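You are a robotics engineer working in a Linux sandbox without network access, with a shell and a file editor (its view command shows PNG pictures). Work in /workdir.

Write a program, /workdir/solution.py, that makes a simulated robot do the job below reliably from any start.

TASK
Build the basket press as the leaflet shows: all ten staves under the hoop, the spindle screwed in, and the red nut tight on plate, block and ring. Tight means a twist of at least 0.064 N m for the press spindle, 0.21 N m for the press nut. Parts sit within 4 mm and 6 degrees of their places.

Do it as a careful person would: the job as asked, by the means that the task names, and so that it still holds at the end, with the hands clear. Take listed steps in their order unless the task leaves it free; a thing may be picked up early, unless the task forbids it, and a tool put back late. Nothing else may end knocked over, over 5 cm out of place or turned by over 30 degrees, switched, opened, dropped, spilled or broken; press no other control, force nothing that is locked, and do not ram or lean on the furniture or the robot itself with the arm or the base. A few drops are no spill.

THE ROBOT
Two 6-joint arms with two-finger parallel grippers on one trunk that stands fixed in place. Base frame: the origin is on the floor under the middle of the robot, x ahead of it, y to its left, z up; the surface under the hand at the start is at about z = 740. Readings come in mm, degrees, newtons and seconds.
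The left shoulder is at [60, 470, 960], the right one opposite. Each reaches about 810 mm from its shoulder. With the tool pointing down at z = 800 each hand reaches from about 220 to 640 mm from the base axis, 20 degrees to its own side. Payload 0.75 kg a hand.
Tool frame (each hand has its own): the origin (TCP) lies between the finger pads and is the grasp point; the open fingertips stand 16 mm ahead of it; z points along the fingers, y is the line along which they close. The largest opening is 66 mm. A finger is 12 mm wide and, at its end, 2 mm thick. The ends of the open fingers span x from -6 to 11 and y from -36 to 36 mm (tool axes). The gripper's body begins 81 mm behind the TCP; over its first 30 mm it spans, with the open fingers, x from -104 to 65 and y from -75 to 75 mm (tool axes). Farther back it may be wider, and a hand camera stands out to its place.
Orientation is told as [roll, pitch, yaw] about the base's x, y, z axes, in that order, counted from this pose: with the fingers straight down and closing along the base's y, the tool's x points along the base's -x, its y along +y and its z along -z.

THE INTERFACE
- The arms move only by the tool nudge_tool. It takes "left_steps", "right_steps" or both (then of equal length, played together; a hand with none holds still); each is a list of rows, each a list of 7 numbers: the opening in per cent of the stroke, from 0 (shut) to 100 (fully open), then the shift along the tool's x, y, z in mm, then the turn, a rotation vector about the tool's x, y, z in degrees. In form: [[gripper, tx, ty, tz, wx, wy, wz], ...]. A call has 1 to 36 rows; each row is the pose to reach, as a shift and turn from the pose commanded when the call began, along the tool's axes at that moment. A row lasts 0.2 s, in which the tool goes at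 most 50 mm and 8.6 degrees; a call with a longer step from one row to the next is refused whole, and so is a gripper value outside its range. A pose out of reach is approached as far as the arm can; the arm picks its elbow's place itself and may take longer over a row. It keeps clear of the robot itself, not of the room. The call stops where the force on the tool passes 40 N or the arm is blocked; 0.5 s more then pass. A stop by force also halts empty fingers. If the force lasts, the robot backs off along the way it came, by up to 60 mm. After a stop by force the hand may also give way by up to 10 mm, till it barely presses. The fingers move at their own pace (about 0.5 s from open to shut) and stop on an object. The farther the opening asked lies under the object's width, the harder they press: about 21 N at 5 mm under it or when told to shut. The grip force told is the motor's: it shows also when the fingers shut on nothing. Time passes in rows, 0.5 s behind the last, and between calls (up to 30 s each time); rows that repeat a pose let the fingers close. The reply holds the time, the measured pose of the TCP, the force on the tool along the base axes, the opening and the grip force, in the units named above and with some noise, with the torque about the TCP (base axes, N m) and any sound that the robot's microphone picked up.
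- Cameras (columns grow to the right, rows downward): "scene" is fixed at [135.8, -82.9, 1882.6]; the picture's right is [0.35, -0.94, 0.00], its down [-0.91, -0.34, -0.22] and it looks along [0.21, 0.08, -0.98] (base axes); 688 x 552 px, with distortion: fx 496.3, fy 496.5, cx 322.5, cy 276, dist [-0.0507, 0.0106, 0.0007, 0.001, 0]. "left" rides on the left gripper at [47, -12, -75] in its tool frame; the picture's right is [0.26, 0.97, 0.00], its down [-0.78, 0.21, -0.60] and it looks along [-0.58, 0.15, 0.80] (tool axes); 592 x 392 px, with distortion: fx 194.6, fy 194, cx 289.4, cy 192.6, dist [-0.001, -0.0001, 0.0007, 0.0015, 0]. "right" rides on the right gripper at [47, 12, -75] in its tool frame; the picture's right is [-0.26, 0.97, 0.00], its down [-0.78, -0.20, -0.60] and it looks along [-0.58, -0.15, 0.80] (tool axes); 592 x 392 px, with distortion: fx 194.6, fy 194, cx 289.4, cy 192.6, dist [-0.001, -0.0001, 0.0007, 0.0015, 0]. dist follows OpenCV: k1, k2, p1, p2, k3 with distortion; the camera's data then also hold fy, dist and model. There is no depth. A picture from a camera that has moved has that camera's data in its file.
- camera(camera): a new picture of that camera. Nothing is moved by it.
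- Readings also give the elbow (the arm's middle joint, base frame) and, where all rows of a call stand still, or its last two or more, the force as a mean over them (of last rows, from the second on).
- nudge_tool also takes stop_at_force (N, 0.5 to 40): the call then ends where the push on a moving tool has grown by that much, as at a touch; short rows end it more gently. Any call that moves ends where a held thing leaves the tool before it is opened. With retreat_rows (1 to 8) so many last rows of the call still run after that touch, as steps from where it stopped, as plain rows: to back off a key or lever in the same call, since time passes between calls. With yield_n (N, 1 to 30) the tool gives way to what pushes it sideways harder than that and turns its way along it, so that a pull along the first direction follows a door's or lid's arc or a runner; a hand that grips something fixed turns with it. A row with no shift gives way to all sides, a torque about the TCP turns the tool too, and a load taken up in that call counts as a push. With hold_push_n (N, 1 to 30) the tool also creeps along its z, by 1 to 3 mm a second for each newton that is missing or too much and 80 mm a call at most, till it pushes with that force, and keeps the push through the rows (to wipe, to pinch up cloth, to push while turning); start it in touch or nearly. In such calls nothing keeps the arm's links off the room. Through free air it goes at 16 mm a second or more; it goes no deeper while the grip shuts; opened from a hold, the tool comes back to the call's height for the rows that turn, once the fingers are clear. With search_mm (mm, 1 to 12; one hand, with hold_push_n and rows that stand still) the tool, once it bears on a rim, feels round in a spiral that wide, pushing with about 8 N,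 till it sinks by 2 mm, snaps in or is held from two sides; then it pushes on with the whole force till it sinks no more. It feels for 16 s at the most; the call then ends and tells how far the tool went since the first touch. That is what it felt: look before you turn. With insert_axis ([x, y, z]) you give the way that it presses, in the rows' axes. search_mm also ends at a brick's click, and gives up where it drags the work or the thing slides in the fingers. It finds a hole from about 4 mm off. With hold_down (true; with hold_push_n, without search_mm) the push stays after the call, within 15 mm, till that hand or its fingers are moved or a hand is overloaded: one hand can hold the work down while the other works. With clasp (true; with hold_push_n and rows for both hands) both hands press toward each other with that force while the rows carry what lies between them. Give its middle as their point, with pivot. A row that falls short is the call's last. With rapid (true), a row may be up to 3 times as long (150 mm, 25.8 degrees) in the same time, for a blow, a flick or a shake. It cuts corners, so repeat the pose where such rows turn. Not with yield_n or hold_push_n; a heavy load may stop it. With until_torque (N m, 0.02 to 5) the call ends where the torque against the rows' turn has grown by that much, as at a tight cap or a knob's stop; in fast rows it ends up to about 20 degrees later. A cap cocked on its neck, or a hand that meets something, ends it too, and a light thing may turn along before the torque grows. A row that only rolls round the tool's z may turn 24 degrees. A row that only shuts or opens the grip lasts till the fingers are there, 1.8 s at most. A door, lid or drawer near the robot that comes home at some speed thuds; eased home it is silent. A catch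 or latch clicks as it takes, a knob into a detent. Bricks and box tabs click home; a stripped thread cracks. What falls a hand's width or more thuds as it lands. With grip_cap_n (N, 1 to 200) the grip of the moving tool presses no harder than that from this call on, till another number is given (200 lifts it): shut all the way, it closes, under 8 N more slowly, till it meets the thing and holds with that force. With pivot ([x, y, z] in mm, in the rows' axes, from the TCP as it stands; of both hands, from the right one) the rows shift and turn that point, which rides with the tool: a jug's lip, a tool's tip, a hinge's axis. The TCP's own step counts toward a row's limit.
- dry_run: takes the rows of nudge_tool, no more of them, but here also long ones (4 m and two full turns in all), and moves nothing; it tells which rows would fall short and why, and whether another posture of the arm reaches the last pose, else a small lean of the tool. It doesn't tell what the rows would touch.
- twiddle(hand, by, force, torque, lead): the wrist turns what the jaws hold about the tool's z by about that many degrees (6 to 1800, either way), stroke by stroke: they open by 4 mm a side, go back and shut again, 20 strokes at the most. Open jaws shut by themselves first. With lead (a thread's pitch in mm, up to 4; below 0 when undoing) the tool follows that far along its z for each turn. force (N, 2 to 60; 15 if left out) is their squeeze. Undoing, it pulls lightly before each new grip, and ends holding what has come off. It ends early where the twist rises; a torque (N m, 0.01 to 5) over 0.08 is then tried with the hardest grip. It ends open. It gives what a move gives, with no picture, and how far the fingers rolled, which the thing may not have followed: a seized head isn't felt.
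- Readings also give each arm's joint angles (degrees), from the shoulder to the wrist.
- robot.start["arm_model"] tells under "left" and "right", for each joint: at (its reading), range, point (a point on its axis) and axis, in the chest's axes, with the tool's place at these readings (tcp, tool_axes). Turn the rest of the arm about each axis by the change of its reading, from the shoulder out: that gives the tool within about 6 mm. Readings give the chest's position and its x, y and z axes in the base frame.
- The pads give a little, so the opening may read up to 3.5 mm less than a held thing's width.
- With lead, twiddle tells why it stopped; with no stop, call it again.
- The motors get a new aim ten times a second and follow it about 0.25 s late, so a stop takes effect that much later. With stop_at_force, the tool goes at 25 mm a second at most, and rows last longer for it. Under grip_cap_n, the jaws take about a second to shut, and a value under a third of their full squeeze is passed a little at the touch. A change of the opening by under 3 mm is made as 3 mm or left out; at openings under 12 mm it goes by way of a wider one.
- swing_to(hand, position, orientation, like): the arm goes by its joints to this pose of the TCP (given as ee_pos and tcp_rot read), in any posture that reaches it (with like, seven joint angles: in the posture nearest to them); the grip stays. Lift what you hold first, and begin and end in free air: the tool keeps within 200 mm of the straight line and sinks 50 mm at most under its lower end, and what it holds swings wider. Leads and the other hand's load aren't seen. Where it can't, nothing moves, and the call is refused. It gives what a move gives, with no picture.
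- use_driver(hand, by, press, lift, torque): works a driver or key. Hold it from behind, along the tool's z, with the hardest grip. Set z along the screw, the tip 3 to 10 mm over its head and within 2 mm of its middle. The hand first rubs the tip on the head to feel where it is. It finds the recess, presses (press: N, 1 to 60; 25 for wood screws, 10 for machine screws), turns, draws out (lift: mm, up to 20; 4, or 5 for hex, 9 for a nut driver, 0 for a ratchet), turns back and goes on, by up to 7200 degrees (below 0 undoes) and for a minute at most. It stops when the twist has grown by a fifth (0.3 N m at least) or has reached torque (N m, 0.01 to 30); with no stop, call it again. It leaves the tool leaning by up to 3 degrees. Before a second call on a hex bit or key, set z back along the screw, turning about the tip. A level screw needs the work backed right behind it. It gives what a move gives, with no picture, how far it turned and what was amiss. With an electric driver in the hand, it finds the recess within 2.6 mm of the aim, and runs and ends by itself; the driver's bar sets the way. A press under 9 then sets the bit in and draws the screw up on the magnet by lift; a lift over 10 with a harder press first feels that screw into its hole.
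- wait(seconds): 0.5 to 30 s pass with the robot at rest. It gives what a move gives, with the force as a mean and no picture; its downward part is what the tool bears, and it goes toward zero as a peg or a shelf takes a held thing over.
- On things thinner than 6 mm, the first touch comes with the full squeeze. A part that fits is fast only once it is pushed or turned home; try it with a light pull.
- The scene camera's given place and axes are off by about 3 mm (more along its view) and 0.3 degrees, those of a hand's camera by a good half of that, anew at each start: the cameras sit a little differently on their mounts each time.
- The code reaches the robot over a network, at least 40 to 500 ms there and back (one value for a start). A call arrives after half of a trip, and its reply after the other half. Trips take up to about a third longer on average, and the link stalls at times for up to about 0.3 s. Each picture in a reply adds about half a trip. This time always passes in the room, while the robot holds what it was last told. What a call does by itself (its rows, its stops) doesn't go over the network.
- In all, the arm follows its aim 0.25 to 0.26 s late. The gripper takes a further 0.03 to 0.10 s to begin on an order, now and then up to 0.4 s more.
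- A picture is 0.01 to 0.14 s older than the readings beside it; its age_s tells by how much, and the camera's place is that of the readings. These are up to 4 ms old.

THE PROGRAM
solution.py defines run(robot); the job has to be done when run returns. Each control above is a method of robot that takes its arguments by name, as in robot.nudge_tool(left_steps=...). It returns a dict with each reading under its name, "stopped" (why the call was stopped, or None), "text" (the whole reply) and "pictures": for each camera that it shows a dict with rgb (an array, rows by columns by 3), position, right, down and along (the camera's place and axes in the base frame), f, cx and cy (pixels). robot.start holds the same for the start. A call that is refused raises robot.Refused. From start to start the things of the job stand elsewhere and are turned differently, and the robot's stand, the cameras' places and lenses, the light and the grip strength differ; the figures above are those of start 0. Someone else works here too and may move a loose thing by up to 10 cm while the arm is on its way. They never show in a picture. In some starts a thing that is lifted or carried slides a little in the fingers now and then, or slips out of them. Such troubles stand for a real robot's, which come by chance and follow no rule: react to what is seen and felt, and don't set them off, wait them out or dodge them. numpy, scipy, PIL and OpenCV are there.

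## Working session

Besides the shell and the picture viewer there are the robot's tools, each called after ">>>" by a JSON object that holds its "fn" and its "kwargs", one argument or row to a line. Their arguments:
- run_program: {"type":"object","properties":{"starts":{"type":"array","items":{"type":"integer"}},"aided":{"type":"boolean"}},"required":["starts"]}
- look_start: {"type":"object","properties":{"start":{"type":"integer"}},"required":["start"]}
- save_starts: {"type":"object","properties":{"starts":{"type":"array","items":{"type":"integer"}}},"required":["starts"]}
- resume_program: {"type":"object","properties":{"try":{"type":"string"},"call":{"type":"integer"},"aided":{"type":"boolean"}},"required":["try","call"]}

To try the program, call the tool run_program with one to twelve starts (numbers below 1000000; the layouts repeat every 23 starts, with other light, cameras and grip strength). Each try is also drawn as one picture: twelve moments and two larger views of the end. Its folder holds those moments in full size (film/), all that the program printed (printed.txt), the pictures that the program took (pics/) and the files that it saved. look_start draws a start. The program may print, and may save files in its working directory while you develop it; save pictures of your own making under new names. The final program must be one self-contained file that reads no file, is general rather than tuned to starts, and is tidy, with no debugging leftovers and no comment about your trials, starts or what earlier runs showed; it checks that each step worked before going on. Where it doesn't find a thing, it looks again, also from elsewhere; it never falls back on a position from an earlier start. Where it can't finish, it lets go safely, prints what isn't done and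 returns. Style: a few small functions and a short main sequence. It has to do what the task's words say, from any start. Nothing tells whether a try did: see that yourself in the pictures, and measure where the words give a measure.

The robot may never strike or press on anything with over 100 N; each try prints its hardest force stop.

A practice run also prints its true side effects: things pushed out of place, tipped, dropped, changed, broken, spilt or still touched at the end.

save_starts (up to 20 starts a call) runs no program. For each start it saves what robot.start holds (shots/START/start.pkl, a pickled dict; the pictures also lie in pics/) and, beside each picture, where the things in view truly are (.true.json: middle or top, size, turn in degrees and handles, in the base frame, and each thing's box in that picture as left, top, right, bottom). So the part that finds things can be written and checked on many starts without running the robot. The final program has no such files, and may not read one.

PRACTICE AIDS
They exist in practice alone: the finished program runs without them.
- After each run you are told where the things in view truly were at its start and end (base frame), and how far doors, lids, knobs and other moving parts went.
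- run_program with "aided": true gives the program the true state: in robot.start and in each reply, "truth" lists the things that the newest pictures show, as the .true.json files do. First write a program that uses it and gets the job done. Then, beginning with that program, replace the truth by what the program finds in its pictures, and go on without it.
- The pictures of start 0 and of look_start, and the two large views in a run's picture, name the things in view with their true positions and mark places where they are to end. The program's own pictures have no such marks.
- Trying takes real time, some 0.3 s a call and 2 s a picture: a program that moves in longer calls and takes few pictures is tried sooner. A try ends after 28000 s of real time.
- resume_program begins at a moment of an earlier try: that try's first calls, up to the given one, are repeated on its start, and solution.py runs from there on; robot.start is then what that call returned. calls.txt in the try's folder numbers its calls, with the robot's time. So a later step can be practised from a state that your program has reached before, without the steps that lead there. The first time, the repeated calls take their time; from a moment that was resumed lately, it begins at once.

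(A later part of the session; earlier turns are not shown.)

>>> {"fn": "run_program", "kwargs": {
  "starts": [68,69,70,71,72,73,74,75,76,77,78,79]
}}

```text
start 68: the program ran to its end; ended at 2017 s after 1020 calls; force stops 0; side effects: none; picture: runs/047_start68/film.png
truly, at the start (base frame, mm): oak stave middle [519.0, 393.0, 800.0], turned -86.0 degrees; oak stave middle [521.0, 351.0, 800.0], turned -86.0 degrees; oak stave middle [524.0, 309.0, 800.0], turned -86.0 degrees; oak stave middle [527.0, 267.0, 800.0], turned -86.0 degrees; oak stave middle [530.0, 226.0, 800.0], turned -86.0 degrees; oak stave middle [598.0, 398.0, 800.0], turned -86.0 degrees; oak stave middle [601.0, 357.0, 800.0], turned -86.0 degrees; oak stave middle [604.0, 315.0, 800.0], turned -86.0 degrees; oak stave middle [607.0, 273.0, 800.0], turned -86.0 degrees; oak stave middle [609.0, 231.0, 800.0], turned -86.0 degrees; basket hoop middle [466.0, -164.0, 749.0], turned 14.0 degrees; press plate middle [645.0, -46.0, 784.0], turned -180.0 degrees; pressure block middle [320.0, -302.0, 751.0], turned -93.0 degrees; thrust ring middle [533.0, -416.0, 745.0], turned 49.0 degrees; press spindle middle [644.0, -189.0, 819.0], turned -114.0 degrees; press nut middle [401.0, 31.0, 753.0], turned -59.0 degrees
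truly, at the end (base frame, mm): oak stave middle [592.0, 1.0, 832.0], turned 54.0 degrees; oak stave middle [591.0, 68.0, 832.0], turned 127.0 degrees; oak stave middle [528.0, 90.0, 832.0], turned -162.0 degrees; oak stave middle [563.0, 90.0, 832.0], turned 162.0 degrees; oak stave middle [603.0, 35.0, 832.0], turned -89.0 degrees; oak stave middle [498.0, 69.0, 832.0], turned -126.0 degrees; oak stave middle [527.0, -20.0, 832.0], turned -18.0 degrees; oak stave middle [563.0, -20.0, 832.0], turned -162.0 degrees; oak stave middle [499.0, 1.0, 832.0], turned -54.0 degrees; oak stave middle [487.0, 35.0, 832.0], turned -90.0 degrees; basket hoop middle [544.0, 34.0, 876.0], turned 73.0 degrees; press plate middle [544.0, 35.0, 826.0], turned 152.0 degrees; pressure block middle [545.0, 35.0, 881.0], turned 25.0 degrees; thrust ring middle [545.0, 35.0, 897.0], turned 1.0 degrees; press nut middle [545.0, 35.0, 915.0], turned -128.0 degrees; pressure gauge middle [468.0, 520.0, 790.0], turned -90.0 degrees
Trouble with starting the spindle: the spindle has turned in the fingers.
The press is built.

start 69: the program ran to its end; ended at 1816 s after 938 calls; force stops 0; side effects: none; picture: runs/047_start69/film.png
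truly, at the start (base frame, mm): oak stave middle [404.0, 340.0, 800.0], turned -91.0 degrees; oak stave middle [404.0, 298.0, 800.0], turned -91.0 degrees; oak stave middle [403.0, 256.0, 800.0], turned -91.0 degrees; oak stave middle [403.0, 214.0, 800.0], turned -91.0 degrees; oak stave middle [402.0, 172.0, 800.0], turned -91.0 degrees; oak stave middle [484.0, 340.0, 800.0], turned -91.0 degrees; oak stave middle [484.0, 298.0, 800.0], turned -91.0 degrees; oak stave middle [483.0, 256.0, 800.0], turned -91.0 degrees; oak stave middle [483.0, 214.0, 800.0], turned -91.0 degrees; oak stave middle [482.0, 172.0, 800.0], turned -91.0 degrees; basket hoop middle [598.0, -126.0, 749.0], turned -75.0 degrees; press plate middle [739.0, -366.0, 784.0], turned -80.0 degrees; pressure block middle [306.0, -347.0, 751.0], turned -99.0 degrees; thrust ring middle [333.0, -151.0, 745.0], turned -152.0 degrees; press spindle middle [482.0, -315.0, 819.0], turned -93.0 degrees; press nut middle [407.0, 50.0, 753.0], turned 139.0 degrees
truly, at the end (base frame, mm): oak stave middle [487.0, 36.0, 832.0], turned 90.0 degrees; oak stave middle [563.0, -20.0, 832.0], turned 18.0 degrees; oak stave middle [499.0, 69.0, 832.0], turned 54.0 degrees; oak stave middle [592.0, 69.0, 832.0], turned 126.0 degrees; oak stave middle [603.0, 35.0, 832.0], turned -89.0 degrees; oak stave middle [499.0, 2.0, 832.0], turned 126.0 degrees; oak stave middle [528.0, -19.0, 832.0], turned 162.0 degrees; oak stave middle [592.0, 1.0, 832.0], turned 54.0 degrees; oak stave middle [527.0, 90.0, 832.0], turned -162.0 degrees; oak stave middle [563.0, 90.0, 832.0], turned 162.0 degrees; basket hoop middle [546.0, 35.0, 876.0], turned -80.0 degrees; press plate middle [545.0, 35.0, 826.0], turned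 -14.0 degrees; pressure block middle [545.0, 35.0, 881.0], turned -175.0 degrees; thrust ring middle [545.0, 35.0, 897.0], turned 88.0 degrees; press nut middle [545.0, 35.0, 915.0], turned 85.0 degrees; pressure gauge middle [468.0, 520.0, 790.0], turned -90.0 degrees
The press is built.

start 70: the program ran to its end; ended at 1914 s after 1057 calls; force stops 0; side effects: none; picture: runs/047_start70/film.png
truly, at the start (base frame, mm): oak stave middle [462.0, 387.0, 800.0], turned -60.0 degrees; oak stave middle [483.0, 350.0, 800.0], turned -60.0 degrees; oak stave middle [503.0, 314.0, 800.0], turned -60.0 degrees; oak stave middle [524.0, 277.0, 800.0], turned -60.0 degrees; oak stave middle [545.0, 241.0, 800.0], turned -60.0 degrees; oak stave middle [532.0, 426.0, 800.0], turned -60.0 degrees; oak stave middle [552.0, 390.0, 800.0], turned -60.0 degrees; oak stave middle [573.0, 353.0, 800.0], turned -60.0 degrees; oak stave middle [594.0, 316.0, 800.0], turned -60.0 degrees; oak stave middle [614.0, 280.0, 800.0], turned -60.0 degrees; basket hoop middle [346.0, 71.0, 749.0], turned 171.0 degrees; press plate middle [565.0, -136.0, 784.0], turned 108.0 degrees; pressure block middle [615.0, -381.0, 751.0], turned -93.0 degrees; thrust ring middle [394.0, -144.0, 745.0], turned -20.0 degrees; press spindle middle [474.0, -316.0, 819.0], turned -107.0 degrees; press nut middle [361.0, 287.0, 753.0], turned 163.0 degrees
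truly, at the end (base frame, mm): oak stave middle [592.0, 69.0, 832.0], turned 126.0 degrees; oak stave middle [499.0, 68.0, 832.0], turned 54.0 degrees; oak stave middle [499.0, 1.0, 832.0], turned -54.0 degrees; oak stave middle [487.0, 35.0, 832.0], turned -89.0 degrees; oak stave middle [592.0, 2.0, 832.0], turned -126.0 degrees; oak stave middle [527.0, 90.0, 832.0], turned -162.0 degrees; oak stave middle [563.0, 90.0, 832.0], turned 162.0 degrees; oak stave middle [527.0, -19.0, 832.0], turned -18.0 degrees; oak stave middle [563.0, -20.0, 832.0], turned -163.0 degrees; oak stave middle [602.0, 35.0, 832.0], turned -90.0 degrees; basket hoop middle [546.0, 37.0, 876.0], turned -56.0 degrees; press plate middle [545.0, 35.0, 826.0], turned -179.0 degrees; pressure block middle [545.0, 35.0, 881.0], turned -3.0 degrees; thrust ring middle [545.0, 35.0, 897.0], turned 69.0 degrees; press nut middle [545.0, 35.0, 915.0], turned -130.0 degrees; pressure gauge middle [468.0, 520.0, 790.0], turned -90.0 degrees
The press is built.

start 71: the program ran to its end; ended at 2061 s after 1039 calls; force stops 0; side effects: none; picture: runs/047_start71/film.png
truly, at the start (base frame, mm): oak stave middle [505.0, 367.0, 800.0], turned -89.0 degrees; oak stave middle [506.0, 325.0, 800.0], turned -89.0 degrees; oak stave middle [506.0, 283.0, 800.0], turned -89.0 degrees; oak stave middle [507.0, 241.0, 800.0], turned -89.0 degrees; oak stave middle [507.0, 199.0, 800.0], turned -89.0 degrees; oak stave middle [585.0, 368.0, 800.0], turned -89.0 degrees; oak stave middle [586.0, 326.0, 800.0], turned -89.0 degrees; oak stave middle [586.0, 284.0, 800.0], turned -89.0 degrees; oak stave middle [587.0, 242.0, 800.0], turned -89.0 degrees; oak stave middle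 [587.0, 200.0, 800.0], turned -89.0 degrees; basket hoop middle [454.0, -169.0, 749.0], turned 21.0 degrees; press plate middle [629.0, -130.0, 784.0], turned -97.0 degrees; pressure block middle [697.0, -253.0, 751.0], turned 116.0 degrees; thrust ring middle [368.0, -310.0, 745.0], turned -49.0 degrees; press spindle middle [580.0, -358.0, 819.0], turned -120.0 degrees; press nut middle [361.0, 90.0, 753.0], turned 173.0 degrees
truly, at the end (base frame, mm): oak stave middle [563.0, -20.0, 832.0], turned 18.0 degrees; oak stave middle [592.0, 1.0, 832.0], turned 54.0 degrees; oak stave middle [592.0, 70.0, 832.0], turned 125.0 degrees; oak stave middle [527.0, 90.0, 832.0], turned -162.0 degrees; oak stave middle [563.0, 90.0, 832.0], turned 162.0 degrees; oak stave middle [487.0, 35.0, 832.0], turned 90.0 degrees; oak stave middle [528.0, -17.0, 832.0], turned -18.0 degrees; oak stave middle [499.0, 1.0, 832.0], turned -54.0 degrees; oak stave middle [498.0, 69.0, 832.0], turned -126.0 degrees; oak stave middle [603.0, 35.0, 832.0], turned -89.0 degrees; basket hoop middle [546.0, 37.0, 876.0], turned 107.0 degrees; press plate middle [545.0, 36.0, 826.0], turned -72.0 degrees; pressure block middle [545.0, 36.0, 881.0], turned -172.0 degrees; thrust ring middle [544.0, 35.0, 897.0], turned -139.0 degrees; press nut middle [545.0, 35.0, 915.0], turned -133.0 degrees; pressure gauge middle [468.0, 520.0, 790.0], turned -90.0 degrees
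Trouble with the block: the block is not where it was.
The press is built.

start 72: the program ran to its end; ended at 2067 s after 1069 calls; force stops 2, the hardest at 46 N; side effects: none; picture: runs/047_start72/film.png
truly, at the start (base frame, mm): oak stave middle [528.0, 350.0, 800.0], turned -98.0 degrees; oak stave middle [523.0, 308.0, 800.0], turned -98.0 degrees; oak stave middle [517.0, 267.0, 800.0], turned -98.0 degrees; oak stave middle [511.0, 225.0, 800.0], turned -98.0 degrees; oak stave middle [505.0, 183.0, 800.0], turned -98.0 degrees; oak stave middle [608.0, 339.0, 800.0], turned -98.0 degrees; oak stave middle [602.0, 297.0, 800.0], turned -98.0 degrees; oak stave middle [596.0, 256.0, 800.0], turned -98.0 degrees; oak stave middle [590.0, 214.0, 800.0], turned -98.0 degrees; oak stave middle [585.0, 172.0, 800.0], turned -98.0 degrees; basket hoop middle [366.0, -120.0, 749.0], turned 165.0 degrees; press plate middle [562.0, -127.0, 784.0], turned 68.0 degrees; pressure block middle [710.0, -265.0, 751.0], turned 131.0 degrees; thrust ring middle [491.0, -375.0, 745.0], turned -175.0 degrees; press spindle middle [558.0, -246.0, 819.0], turned -119.0 degrees; press nut middle [410.0, 58.0, 753.0], turned 139.0 degrees
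truly, at the end (base frame, mm): oak stave middle [592.0, 1.0, 832.0], turned 54.0 degrees; oak stave middle [563.0, 90.0, 832.0], turned 163.0 degrees; oak stave middle [591.0, 69.0, 832.0], turned 126.0 degrees; oak stave middle [527.0, 90.0, 832.0], turned -162.0 degrees; oak stave middle [487.0, 35.0, 832.0], turned -90.0 degrees; oak stave middle [498.0, 69.0, 832.0], turned -126.0 degrees; oak stave middle [563.0, -19.0, 832.0], turned -162.0 degrees; oak stave middle [527.0, -20.0, 832.0], turned -18.0 degrees; oak stave middle [499.0, 1.0, 832.0], turned -54.0 degrees; oak stave middle [603.0, 35.0, 832.0], turned -90.0 degrees; basket hoop middle [545.0, 35.0, 876.0], turned 153.0 degrees; press plate middle [544.0, 36.0, 826.0], turned 9.0 degrees; pressure block middle [545.0, 35.0, 881.0], turned 145.0 degrees; thrust ring middle [546.0, 35.0, 897.0], turned -45.0 degrees; press nut middle [545.0, 35.0, 915.0], turned 55.0 degrees; sight glass middle [545.0, 520.0, 787.0], turned -90.0 degrees
Trouble with tightening the nut: stopped in row 3 (left hand): the force on the tool passed its limit at 40 N (the readings are from after the stop); the commanded pose is now the measured one.
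The press is built.

start 73: the program ran to its end; ended at 2120 s after 989 calls; force stops 0; side effects: none; picture: runs/047_start73/film.png
truly, at the start (base frame, mm): oak stave middle [410.0, 440.0, 800.0], turned -88.0 degrees; oak stave middle [411.0, 398.0, 800.0], turned -88.0 degrees; oak stave middle [413.0, 356.0, 800.0], turned -88.0 degrees; oak stave middle [414.0, 314.0, 800.0], turned -88.0 degrees; oak stave middle [415.0, 272.0, 800.0], turned -88.0 degrees; oak stave middle [490.0, 443.0, 800.0], turned -88.0 degrees; oak stave middle [491.0, 401.0, 800.0], turned -88.0 degrees; oak stave middle [493.0, 359.0, 800.0], turned -88.0 degrees; oak stave middle [494.0, 317.0, 800.0], turned -88.0 degrees; oak stave middle [495.0, 275.0, 800.0], turned -88.0 degrees; basket hoop middle [481.0, -135.0, 749.0], turned -89.0 degrees; press plate middle [627.0, -36.0, 784.0], turned -89.0 degrees; pressure block middle [459.0, -299.0, 751.0], turned -10.0 degrees; thrust ring middle [373.0, -147.0, 745.0], turned 3.0 degrees; press spindle middle [567.0, -308.0, 819.0], turned -81.0 degrees; press nut middle [347.0, 102.0, 753.0], turned -96.0 degrees
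truly, at the end (base frame, mm): oak stave middle [488.0, 85.0, 832.0], turned 90.0 degrees; oak stave middle [527.0, 30.0, 832.0], turned 162.0 degrees; oak stave middle [563.0, 30.0, 832.0], turned -162.0 degrees; oak stave middle [563.0, 140.0, 832.0], turned 162.0 degrees; oak stave middle [590.0, 118.0, 832.0], turned 127.0 degrees; oak stave middle [498.0, 51.0, 832.0], turned 126.0 degrees; oak stave middle [592.0, 51.0, 832.0], turned -126.0 degrees; oak stave middle [527.0, 140.0, 832.0], turned -162.0 degrees; oak stave middle [499.0, 119.0, 832.0], turned 54.0 degrees; oak stave middle [603.0, 85.0, 832.0], turned -90.0 degrees; basket hoop middle [545.0, 85.0, 876.0], turned 117.0 degrees; press plate middle [545.0, 85.0, 826.0], turned -90.0 degrees; pressure block middle [545.0, 85.0, 881.0], turned -86.0 degrees; thrust ring middle [546.0, 85.0, 897.0], turned 10.0 degrees; press spindle middle [545.0, 85.0, 845.0], turned 57.0 degrees; press nut middle [545.0, 85.0, 915.0], turned 44.0 degrees
Trouble with the ring: the ring is not where it was.
The press is built.

start 74: the program ran to its end; ended at 2453 s after 1186 calls; force stops 1, the hardest at 41 N; side effects: none; picture: runs/047_start74/film.png
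truly, at the start (base frame, mm): oak stave middle [502.0, 328.0, 800.0], turned -82.0 degrees; oak stave middle [508.0, 286.0, 800.0], turned -82.0 degrees; oak stave middle [514.0, 245.0, 800.0], turned -82.0 degrees; oak stave middle [520.0, 203.0, 800.0], turned -82.0 degrees; oak stave middle [525.0, 162.0, 800.0], turned -82.0 degrees; oak stave middle [581.0, 339.0, 800.0], turned -82.0 degrees; oak stave middle [587.0, 298.0, 800.0], turned -82.0 degrees; oak stave middle [593.0, 256.0, 800.0], turned -82.0 degrees; oak stave middle [599.0, 214.0, 800.0], turned -82.0 degrees; oak stave middle [605.0, 173.0, 800.0], turned -82.0 degrees; basket hoop middle [370.0, -87.0, 749.0], turned -19.0 degrees; press plate middle [667.0, -125.0, 784.0], turned -102.0 degrees; pressure block middle [433.0, -253.0, 751.0], turned 73.0 degrees; thrust ring middle [415.0, -359.0, 745.0], turned -57.0 degrees; press spindle middle [567.0, -266.0, 819.0], turned -99.0 degrees; press nut middle [714.0, 250.0, 753.0], turned -60.0 degrees
truly, at the end (base frame, mm): oak stave middle [613.0, 40.0, 832.0], turned 162.0 degrees; oak stave middle [650.0, -15.0, 832.0], turned -90.0 degrees; oak stave middle [578.0, 38.0, 832.0], turned -161.0 degrees; oak stave middle [613.0, -68.0, 832.0], turned -162.0 degrees; oak stave middle [639.0, -47.0, 832.0], turned -126.0 degrees; oak stave middle [548.0, 19.0, 832.0], turned -127.0 degrees; oak stave middle [537.0, -15.0, 832.0], turned -90.0 degrees; oak stave middle [640.0, 17.0, 832.0], turned -54.0 degrees; oak stave middle [549.0, -49.0, 832.0], turned -54.0 degrees; oak stave middle [578.0, -70.0, 832.0], turned 162.0 degrees; basket hoop middle [594.0, -15.0, 876.0], turned -97.0 degrees; press plate middle [596.0, -15.0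, 826.0], turned -82.0 degrees; pressure block middle [595.0, -16.0, 881.0], turned -19.0 degrees; thrust ring middle [595.0, -15.0, 897.0], turned -149.0 degrees; press nut middle [595.0, -15.0, 915.0], turned 96.0 degrees; sight glass middle [595.0, 470.0, 787.0], turned -90.0 degrees
The press is built.

start 75: the program ran to its end; ended at 2214 s after 1082 calls; force stops 0; side effects: none; picture: runs/047_start75/film.png
truly, at the start (base frame, mm): oak stave middle [577.0, 419.0, 800.0], turned -112.0 degrees; oak stave middle [562.0, 380.0, 800.0], turned -112.0 degrees; oak stave middle [546.0, 341.0, 800.0], turned -112.0 degrees; oak stave middle [531.0, 302.0, 800.0], turned -112.0 degrees; oak stave middle [515.0, 263.0, 800.0], turned -112.0 degrees; oak stave middle [652.0, 389.0, 800.0], turned -112.0 degrees; oak stave middle [636.0, 350.0, 800.0], turned -112.0 degrees; oak stave middle [620.0, 311.0, 800.0], turned -112.0 degrees; oak stave middle [605.0, 272.0, 800.0], turned -112.0 degrees; oak stave middle [589.0, 233.0, 800.0], turned -112.0 degrees; basket hoop middle [363.0, 8.0, 749.0], turned 80.0 degrees; press plate middle [583.0, -101.0, 784.0], turned -105.0 degrees; pressure block middle [434.0, -310.0, 751.0], turned -60.0 degrees; thrust ring middle [526.0, -233.0, 745.0], turned -64.0 degrees; press spindle middle [580.0, -318.0, 819.0], turned -121.0 degrees; press nut middle [412.0, 213.0, 753.0], turned -21.0 degrees
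truly, at the end (base frame, mm): oak stave middle [527.0, 90.0, 832.0], turned 18.0 degrees; oak stave middle [591.0, 69.0, 832.0], turned -54.0 degrees; oak stave middle [563.0, 90.0, 832.0], turned -18.0 degrees; oak stave middle [589.0, 3.0, 832.0], turned -126.0 degrees; oak stave middle [488.0, 36.0, 832.0], turned -89.0 degrees; oak stave middle [602.0, 35.0, 832.0], turned -90.0 degrees; oak stave middle [563.0, -18.0, 832.0], turned -162.0 degrees; oak stave middle [528.0, -17.0, 832.0], turned 162.0 degrees; oak stave middle [499.0, 1.0, 832.0], turned -54.0 degrees; oak stave middle [500.0, 68.0, 832.0], turned -126.0 degrees; basket hoop middle [546.0, 36.0, 876.0], turned 65.0 degrees; press plate middle [545.0, 36.0, 826.0], turned -120.0 degrees; pressure block middle [545.0, 36.0, 881.0], turned 77.0 degrees; thrust ring middle [545.0, 35.0, 897.0], turned 9.0 degrees; press nut middle [545.0, 35.0, 915.0], turned -152.0 degrees; pressure gauge middle [468.0, 520.0, 790.0], turned -90.0 degrees
Trouble with starting the nut: the nut is not where it was.
The press is built.

start 76: the program ran to its end; ended at 1799 s after 974 calls; force stops 0; side effects: none; picture: runs/047_start76/film.png
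truly, at the start (base frame, mm): oak stave middle [493.0, 403.0, 800.0], turned -88.0 degrees; oak stave middle [495.0, 361.0, 800.0], turned -88.0 degrees; oak stave middle [496.0, 319.0, 800.0], turned -88.0 degrees; oak stave middle [497.0, 277.0, 800.0], turned -88.0 degrees; oak stave middle [499.0, 235.0, 800.0], turned -88.0 degrees; oak stave middle [573.0, 405.0, 800.0], turned -88.0 degrees; oak stave middle [575.0, 363.0, 800.0], turned -88.0 degrees; oak stave middle [576.0, 321.0, 800.0], turned -88.0 degrees; oak stave middle [577.0, 279.0, 800.0], turned -88.0 degrees; oak stave middle [579.0, 237.0, 800.0], turned -88.0 degrees; basket hoop middle [348.0, -131.0, 749.0], turned -174.0 degrees; press plate middle [587.0, -79.0, 784.0], turned 80.0 degrees; pressure block middle [498.0, -213.0, 751.0], turned -59.0 degrees; thrust ring middle [314.0, -266.0, 745.0], turned -2.0 degrees; press spindle middle [640.0, -307.0, 819.0], turned -57.0 degrees; press nut middle [347.0, 124.0, 753.0], turned -109.0 degrees
truly, at the end (base frame, mm): oak stave middle [527.0, -20.0, 832.0], turned 162.0 degrees; oak stave middle [563.0, -19.0, 832.0], turned 18.0 degrees; oak stave middle [563.0, 90.0, 832.0], turned 162.0 degrees; oak stave middle [592.0, 68.0, 832.0], turned 127.0 degrees; oak stave middle [528.0, 90.0, 832.0], turned -162.0 degrees; oak stave middle [498.0, 1.0, 832.0], turned 126.0 degrees; oak stave middle [592.0, 1.0, 832.0], turned 54.0 degrees; oak stave middle [488.0, 35.0, 832.0], turned 90.0 degrees; oak stave middle [498.0, 68.0, 832.0], turned -126.0 degrees; oak stave middle [600.0, 35.0, 832.0], turned -90.0 degrees; basket hoop middle [545.0, 35.0, 876.0], turned -179.0 degrees; press plate middle [544.0, 35.0, 826.0], turned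 57.0 degrees; pressure block middle [545.0, 35.0, 881.0], turned 30.0 degrees; thrust ring middle [545.0, 36.0, 897.0], turned 97.0 degrees; press nut middle [545.0, 35.0, 915.0], turned 23.0 degrees; pressure gauge middle [468.0, 520.0, 790.0], turned -90.0 degrees
The press is built.

start 77: the program ran to its end; ended at 2522 s after 1232 calls; force stops 0; side effects: none; picture: runs/047_start77/film.png
truly, at the start (base frame, mm): oak stave middle [495.0, 265.0, 800.0], turned -83.0 degrees; oak stave middle [500.0, 224.0, 800.0], turned -83.0 degrees; oak stave middle [505.0, 182.0, 800.0], turned -83.0 degrees; oak stave middle [510.0, 140.0, 800.0], turned -83.0 degrees; oak stave middle [515.0, 98.0, 800.0], turned -83.0 degrees; oak stave middle [575.0, 275.0, 800.0], turned -83.0 degrees; oak stave middle [579.0, 233.0, 800.0], turned -83.0 degrees; oak stave middle [584.0, 191.0, 800.0], turned -83.0 degrees; oak stave middle [589.0, 149.0, 800.0], turned -83.0 degrees; oak stave middle [594.0, 108.0, 800.0], turned -83.0 degrees; basket hoop middle [394.0, -242.0, 749.0], turned 88.0 degrees; press plate middle [569.0, -210.0, 784.0], turned -63.0 degrees; pressure block middle [738.0, -337.0, 751.0], turned -97.0 degrees; thrust ring middle [430.0, -423.0, 745.0], turned 3.0 degrees; press spindle middle [558.0, -356.0, 819.0], turned -119.0 degrees; press nut middle [376.0, -96.0, 753.0], turned 8.0 degrees
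truly, at the end (base frame, mm): oak stave middle [527.0, -11.0, 832.0], turned -162.0 degrees; oak stave middle [603.0, -65.0, 832.0], turned -90.0 degrees; oak stave middle [498.0, -99.0, 832.0], turned -54.0 degrees; oak stave middle [592.0, -99.0, 832.0], turned -126.0 degrees; oak stave middle [528.0, -119.0, 832.0], turned 162.0 degrees; oak stave middle [488.0, -65.0, 832.0], turned -90.0 degrees; oak stave middle [591.0, -31.0, 832.0], turned -54.0 degrees; oak stave middle [563.0, -11.0, 832.0], turned -18.0 degrees; oak stave middle [499.0, -31.0, 832.0], turned -125.0 degrees; basket hoop middle [544.0, -66.0, 876.0], turned 47.0 degrees; press plate middle [545.0, -66.0, 826.0], turned -49.0 degrees; pressure block middle [546.0, -65.0, 881.0], turned -61.0 degrees; thrust ring middle [545.0, -65.0, 897.0], turned -74.0 degrees; press nut middle [545.0, -65.0, 915.0], turned -56.0 degrees; pressure gauge middle [468.0, 420.0, 790.0], turned -90.0 degrees; sight glass middle [545.0, 420.0, 787.0], turned -90.0 degrees
Trouble with the other five staves: the stave does not go into its place.
The press is built.

start 78: the program ran to its end; ended at 2464 s after 1211 calls; force stops 0; side effects: none; picture: runs/047_start78/film.png
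truly, at the start (base frame, mm): oak stave middle [559.0, 413.0, 800.0], turned -100.0 degrees; oak stave middle [552.0, 371.0, 800.0], turned -100.0 degrees; oak stave middle [544.0, 330.0, 800.0], turned -100.0 degrees; oak stave middle [537.0, 289.0, 800.0], turned -100.0 degrees; oak stave middle [530.0, 247.0, 800.0], turned -100.0 degrees; oak stave middle [638.0, 399.0, 800.0], turned -100.0 degrees; oak stave middle [631.0, 358.0, 800.0], turned -100.0 degrees; oak stave middle [623.0, 316.0, 800.0], turned -100.0 degrees; oak stave middle [616.0, 275.0, 800.0], turned -100.0 degrees; oak stave middle [609.0, 233.0, 800.0], turned -100.0 degrees; basket hoop middle [317.0, -43.0, 749.0], turned 76.0 degrees; press plate middle [577.0, -118.0, 784.0], turned 110.0 degrees; pressure block middle [632.0, -423.0, 751.0], turned 170.0 degrees; thrust ring middle [525.0, -258.0, 745.0], turned 130.0 degrees; press spindle middle [682.0, -234.0, 819.0], turned -102.0 degrees; press nut middle [318.0, 161.0, 753.0], turned -3.0 degrees
truly, at the end (base frame, mm): oak stave middle [591.0, 68.0, 832.0], turned -54.0 degrees; oak stave middle [563.0, 90.0, 832.0], turned -19.0 degrees; oak stave middle [591.0, 1.0, 832.0], turned 54.0 degrees; oak stave middle [527.0, 89.0, 832.0], turned -162.0 degrees; oak stave middle [600.0, 35.0, 832.0], turned -90.0 degrees; oak stave middle [498.0, 69.0, 832.0], turned -126.0 degrees; oak stave middle [487.0, 36.0, 832.0], turned 90.0 degrees; oak stave middle [563.0, -19.0, 832.0], turned -162.0 degrees; oak stave middle [498.0, 1.0, 832.0], turned -54.0 degrees; oak stave middle [527.0, -20.0, 832.0], turned -18.0 degrees; basket hoop middle [543.0, 35.0, 876.0], turned 119.0 degrees; press plate middle [544.0, 36.0, 826.0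], turned 95.0 degrees; pressure block middle [544.0, 35.0, 881.0], turned -165.0 degrees; thrust ring middle [545.0, 35.0, 897.0], turned -142.0 degrees; press nut middle [545.0, 35.0, 915.0], turned -130.0 degrees; pressure gauge middle [468.0, 520.0, 790.0], turned -90.0 degrees
Trouble with starting the spindle: the spindle has turned in the fingers.
Trouble with the block: the block slipped from the fingers.
The press is built.

start 79: the program ran to its end; ended at 2024 s after 1017 calls; force stops 0; side effects: none; picture: runs/047_start79/film.png
truly, at the start (base frame, mm): oak stave middle [520.0, 455.0, 800.0], turned -104.0 degrees; oak stave middle [510.0, 415.0, 800.0], turned -104.0 degrees; oak stave middle [499.0, 374.0, 800.0], turned -104.0 degrees; oak stave middle [489.0, 333.0, 800.0], turned -104.0 degrees; oak stave middle [479.0, 292.0, 800.0], turned -104.0 degrees; oak stave middle [597.0, 436.0, 800.0], turned -104.0 degrees; oak stave middle [587.0, 395.0, 800.0], turned -104.0 degrees; oak stave middle [577.0, 354.0, 800.0], turned -104.0 degrees; oak stave middle [567.0, 314.0, 800.0], turned -104.0 degrees; oak stave middle [557.0, 273.0, 800.0], turned -104.0 degrees; basket hoop middle [433.0, -112.0, 749.0], turned -7.0 degrees; press plate middle [603.0, -6.0, 784.0], turned 117.0 degrees; pressure block middle [630.0, -131.0, 751.0], turned -19.0 degrees; thrust ring middle [620.0, -286.0, 745.0], turned -144.0 degrees; press spindle middle [525.0, -250.0, 819.0], turned -103.0 degrees; press nut middle [308.0, 137.0, 753.0], turned -170.0 degrees
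truly, at the end (base frame, mm): oak stave middle [603.0, 135.0, 832.0], turned -90.0 degrees; oak stave middle [562.0, 80.0, 832.0], turned 17.0 degrees; oak stave middle [487.0, 135.0, 832.0], turned -90.0 degrees; oak stave middle [498.0, 101.0, 832.0], turned -54.0 degrees; oak stave middle [527.0, 81.0, 832.0], turned 162.0 degrees; oak stave middle [527.0, 190.0, 832.0], turned 18.0 degrees; oak stave middle [499.0, 169.0, 832.0], turned 54.0 degrees; oak stave middle [591.0, 169.0, 832.0], turned 126.0 degrees; oak stave middle [592.0, 101.0, 832.0], turned -126.0 degrees; oak stave middle [563.0, 189.0, 832.0], turned 162.0 degrees; basket hoop middle [544.0, 134.0, 876.0], turned 70.0 degrees; press plate middle [544.0, 135.0, 826.0], turned 43.0 degrees; pressure block middle [544.0, 135.0, 881.0], turned -30.0 degrees; thrust ring middle [545.0, 136.0, 897.0], turned -96.0 degrees; press spindle middle [545.0, 135.0, 845.0], turned 176.0 degrees; press nut middle [545.0, 135.0, 915.0], turned -129.0 degrees
Trouble with the block: the block is not where it was.
The press is built.
```

View /workdir/runs/047_start77/film.png

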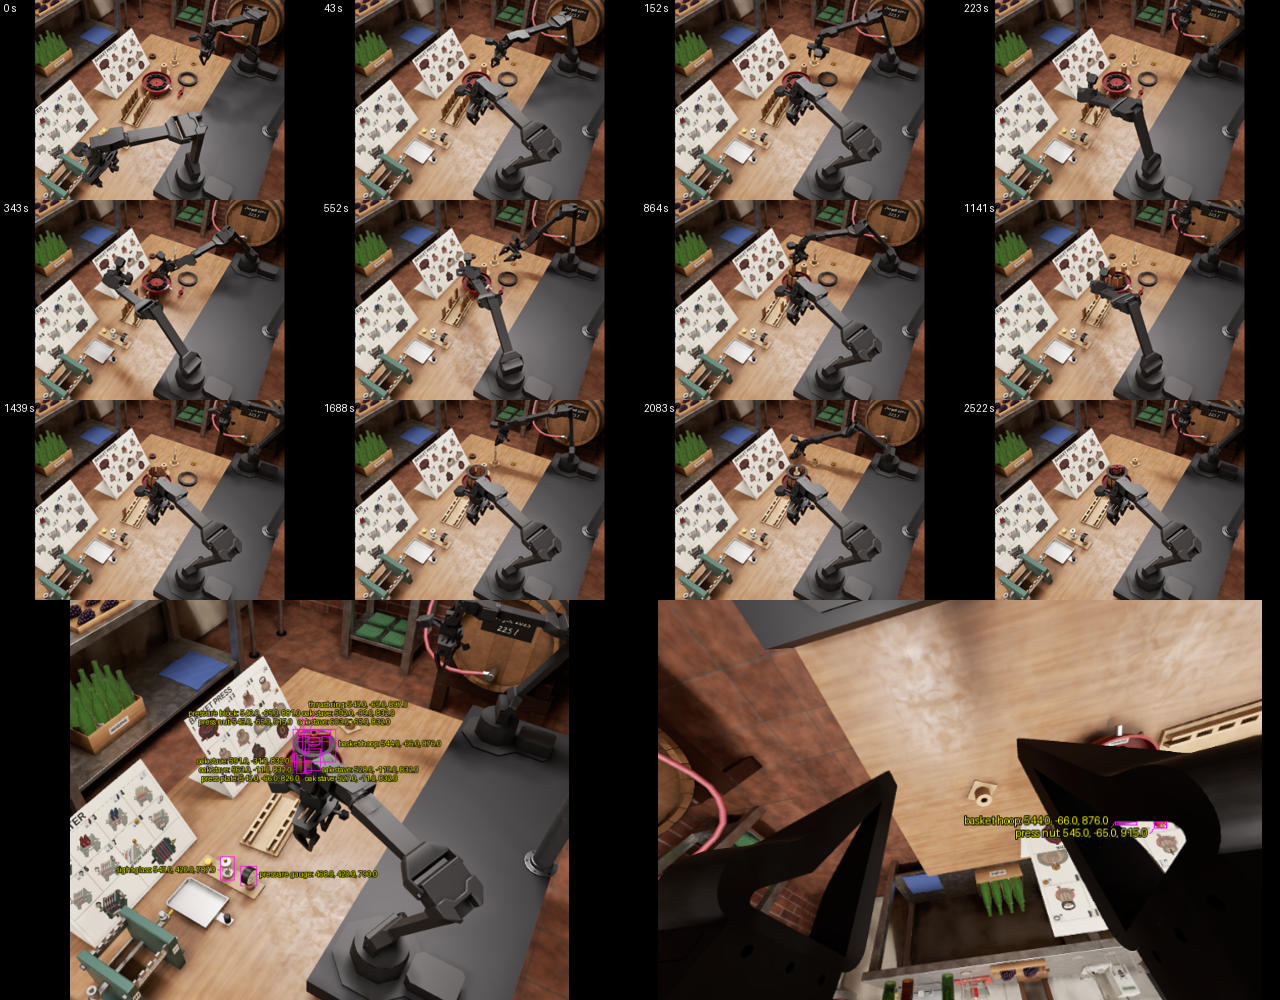

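```bash
cd /workdir; ls runs/047_start77 | head -30; ls runs/047_start77/film; cat dev/o.py
```

```text
calls.txt
ck0000.pkl
ck0044.pkl
ck0124.pkl
ck0165.pkl
ck0196.pkl
ck0234.pkl
ck0281.pkl
ck0421.pkl
ck0453.pkl
ck0486.pkl
ck0529.pkl
ck0602.pkl
ck0679.pkl
ck0756.pkl
ck0806.pkl
ck0854.pkl
ck0932.pkl
ck0979.pkl
ck1036.pkl
ck1069.pkl
ck1105.pkl
ck1226.pkl
ck1231.pkl
film
film.png
log.pkl
o.txt
pics
printed.txt
00_0s.png
01_43s.png
02_152s.png
03_223s.png
04_343s.png
05_552s.png
06_864s.png
07_1141s.png
08_1439s.png
09_1688s.png
10_2083s.png
11_2522s.png
"o.py RUN first last [exclude regex]: compact log"
import sys,re
run,a,b=sys.argv[1],int(sys.argv[2]),int(sys.argv[3]);ex=sys.argv[4] if len(sys.argv)>4 else 'down \\[|leave|approach'
out=[];last=None
for l in open(run if '/' in run else f'/workdir/runs/{run}/o.txt'):
    m=re.match(r'\s*(\d+) (.*)',l)
    if not m: out.append(l.rstrip());continue
    n,t=int(m[1]),m[2]
    if not a<=n<=b or re.search(ex,t): continue
    t=re.sub(r'\s+',' ',t).strip().replace('[ ','[').replace(' ]',']').replace('. ',' ').replace('.]',']').replace('-0 ','0 ').replace('TRUE ','T').replace('fit ','').replace('(mine ','m').replace('])',']')
    t=re.sub(r' t=\d+ cpu=\d+','',t);t=re.sub(r'(?<![\d.])0\.(\d\d)',r'.\1',t);t=re.sub(r' ([lrs])\d+:[.\d]+/',r' \1',t)
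    if n==last: out[-1]+=' | '+t
    else: out.append(f'{n} {t}')
    last=n
print('\n'.join(o[:330] for o in out))
```

```bash
cd /workdir; ls runs/047_start77/pics | tail -8; python3 dev/o.py 047_start77 1220 1240; grep -n "Trouble" runs/047_start77/o.txt
```

```text
918_right.json
918_right.png
991_right.json
991_right.png
995_right.json
995_right.png
997_right.json
997_right.png
1220 push 165 lag 40 4.8 net 8.0
1221 push 165 lag 41 8.3 net 8.0
1222 push 165 lag 40 11.1 net 8.0
1223 push 165 lag 36 11.9 net 8.4
1224 push 165 lag 36 13.7 net 10.2
1226 base 16 .76* r233 | guess nut .83* | entry 214 height -0.2 | STEP ['the last look']
1231 base 17 .74* r368 | hoop [-0.8 -0.8 126.1] | STEP []
1232 END
```

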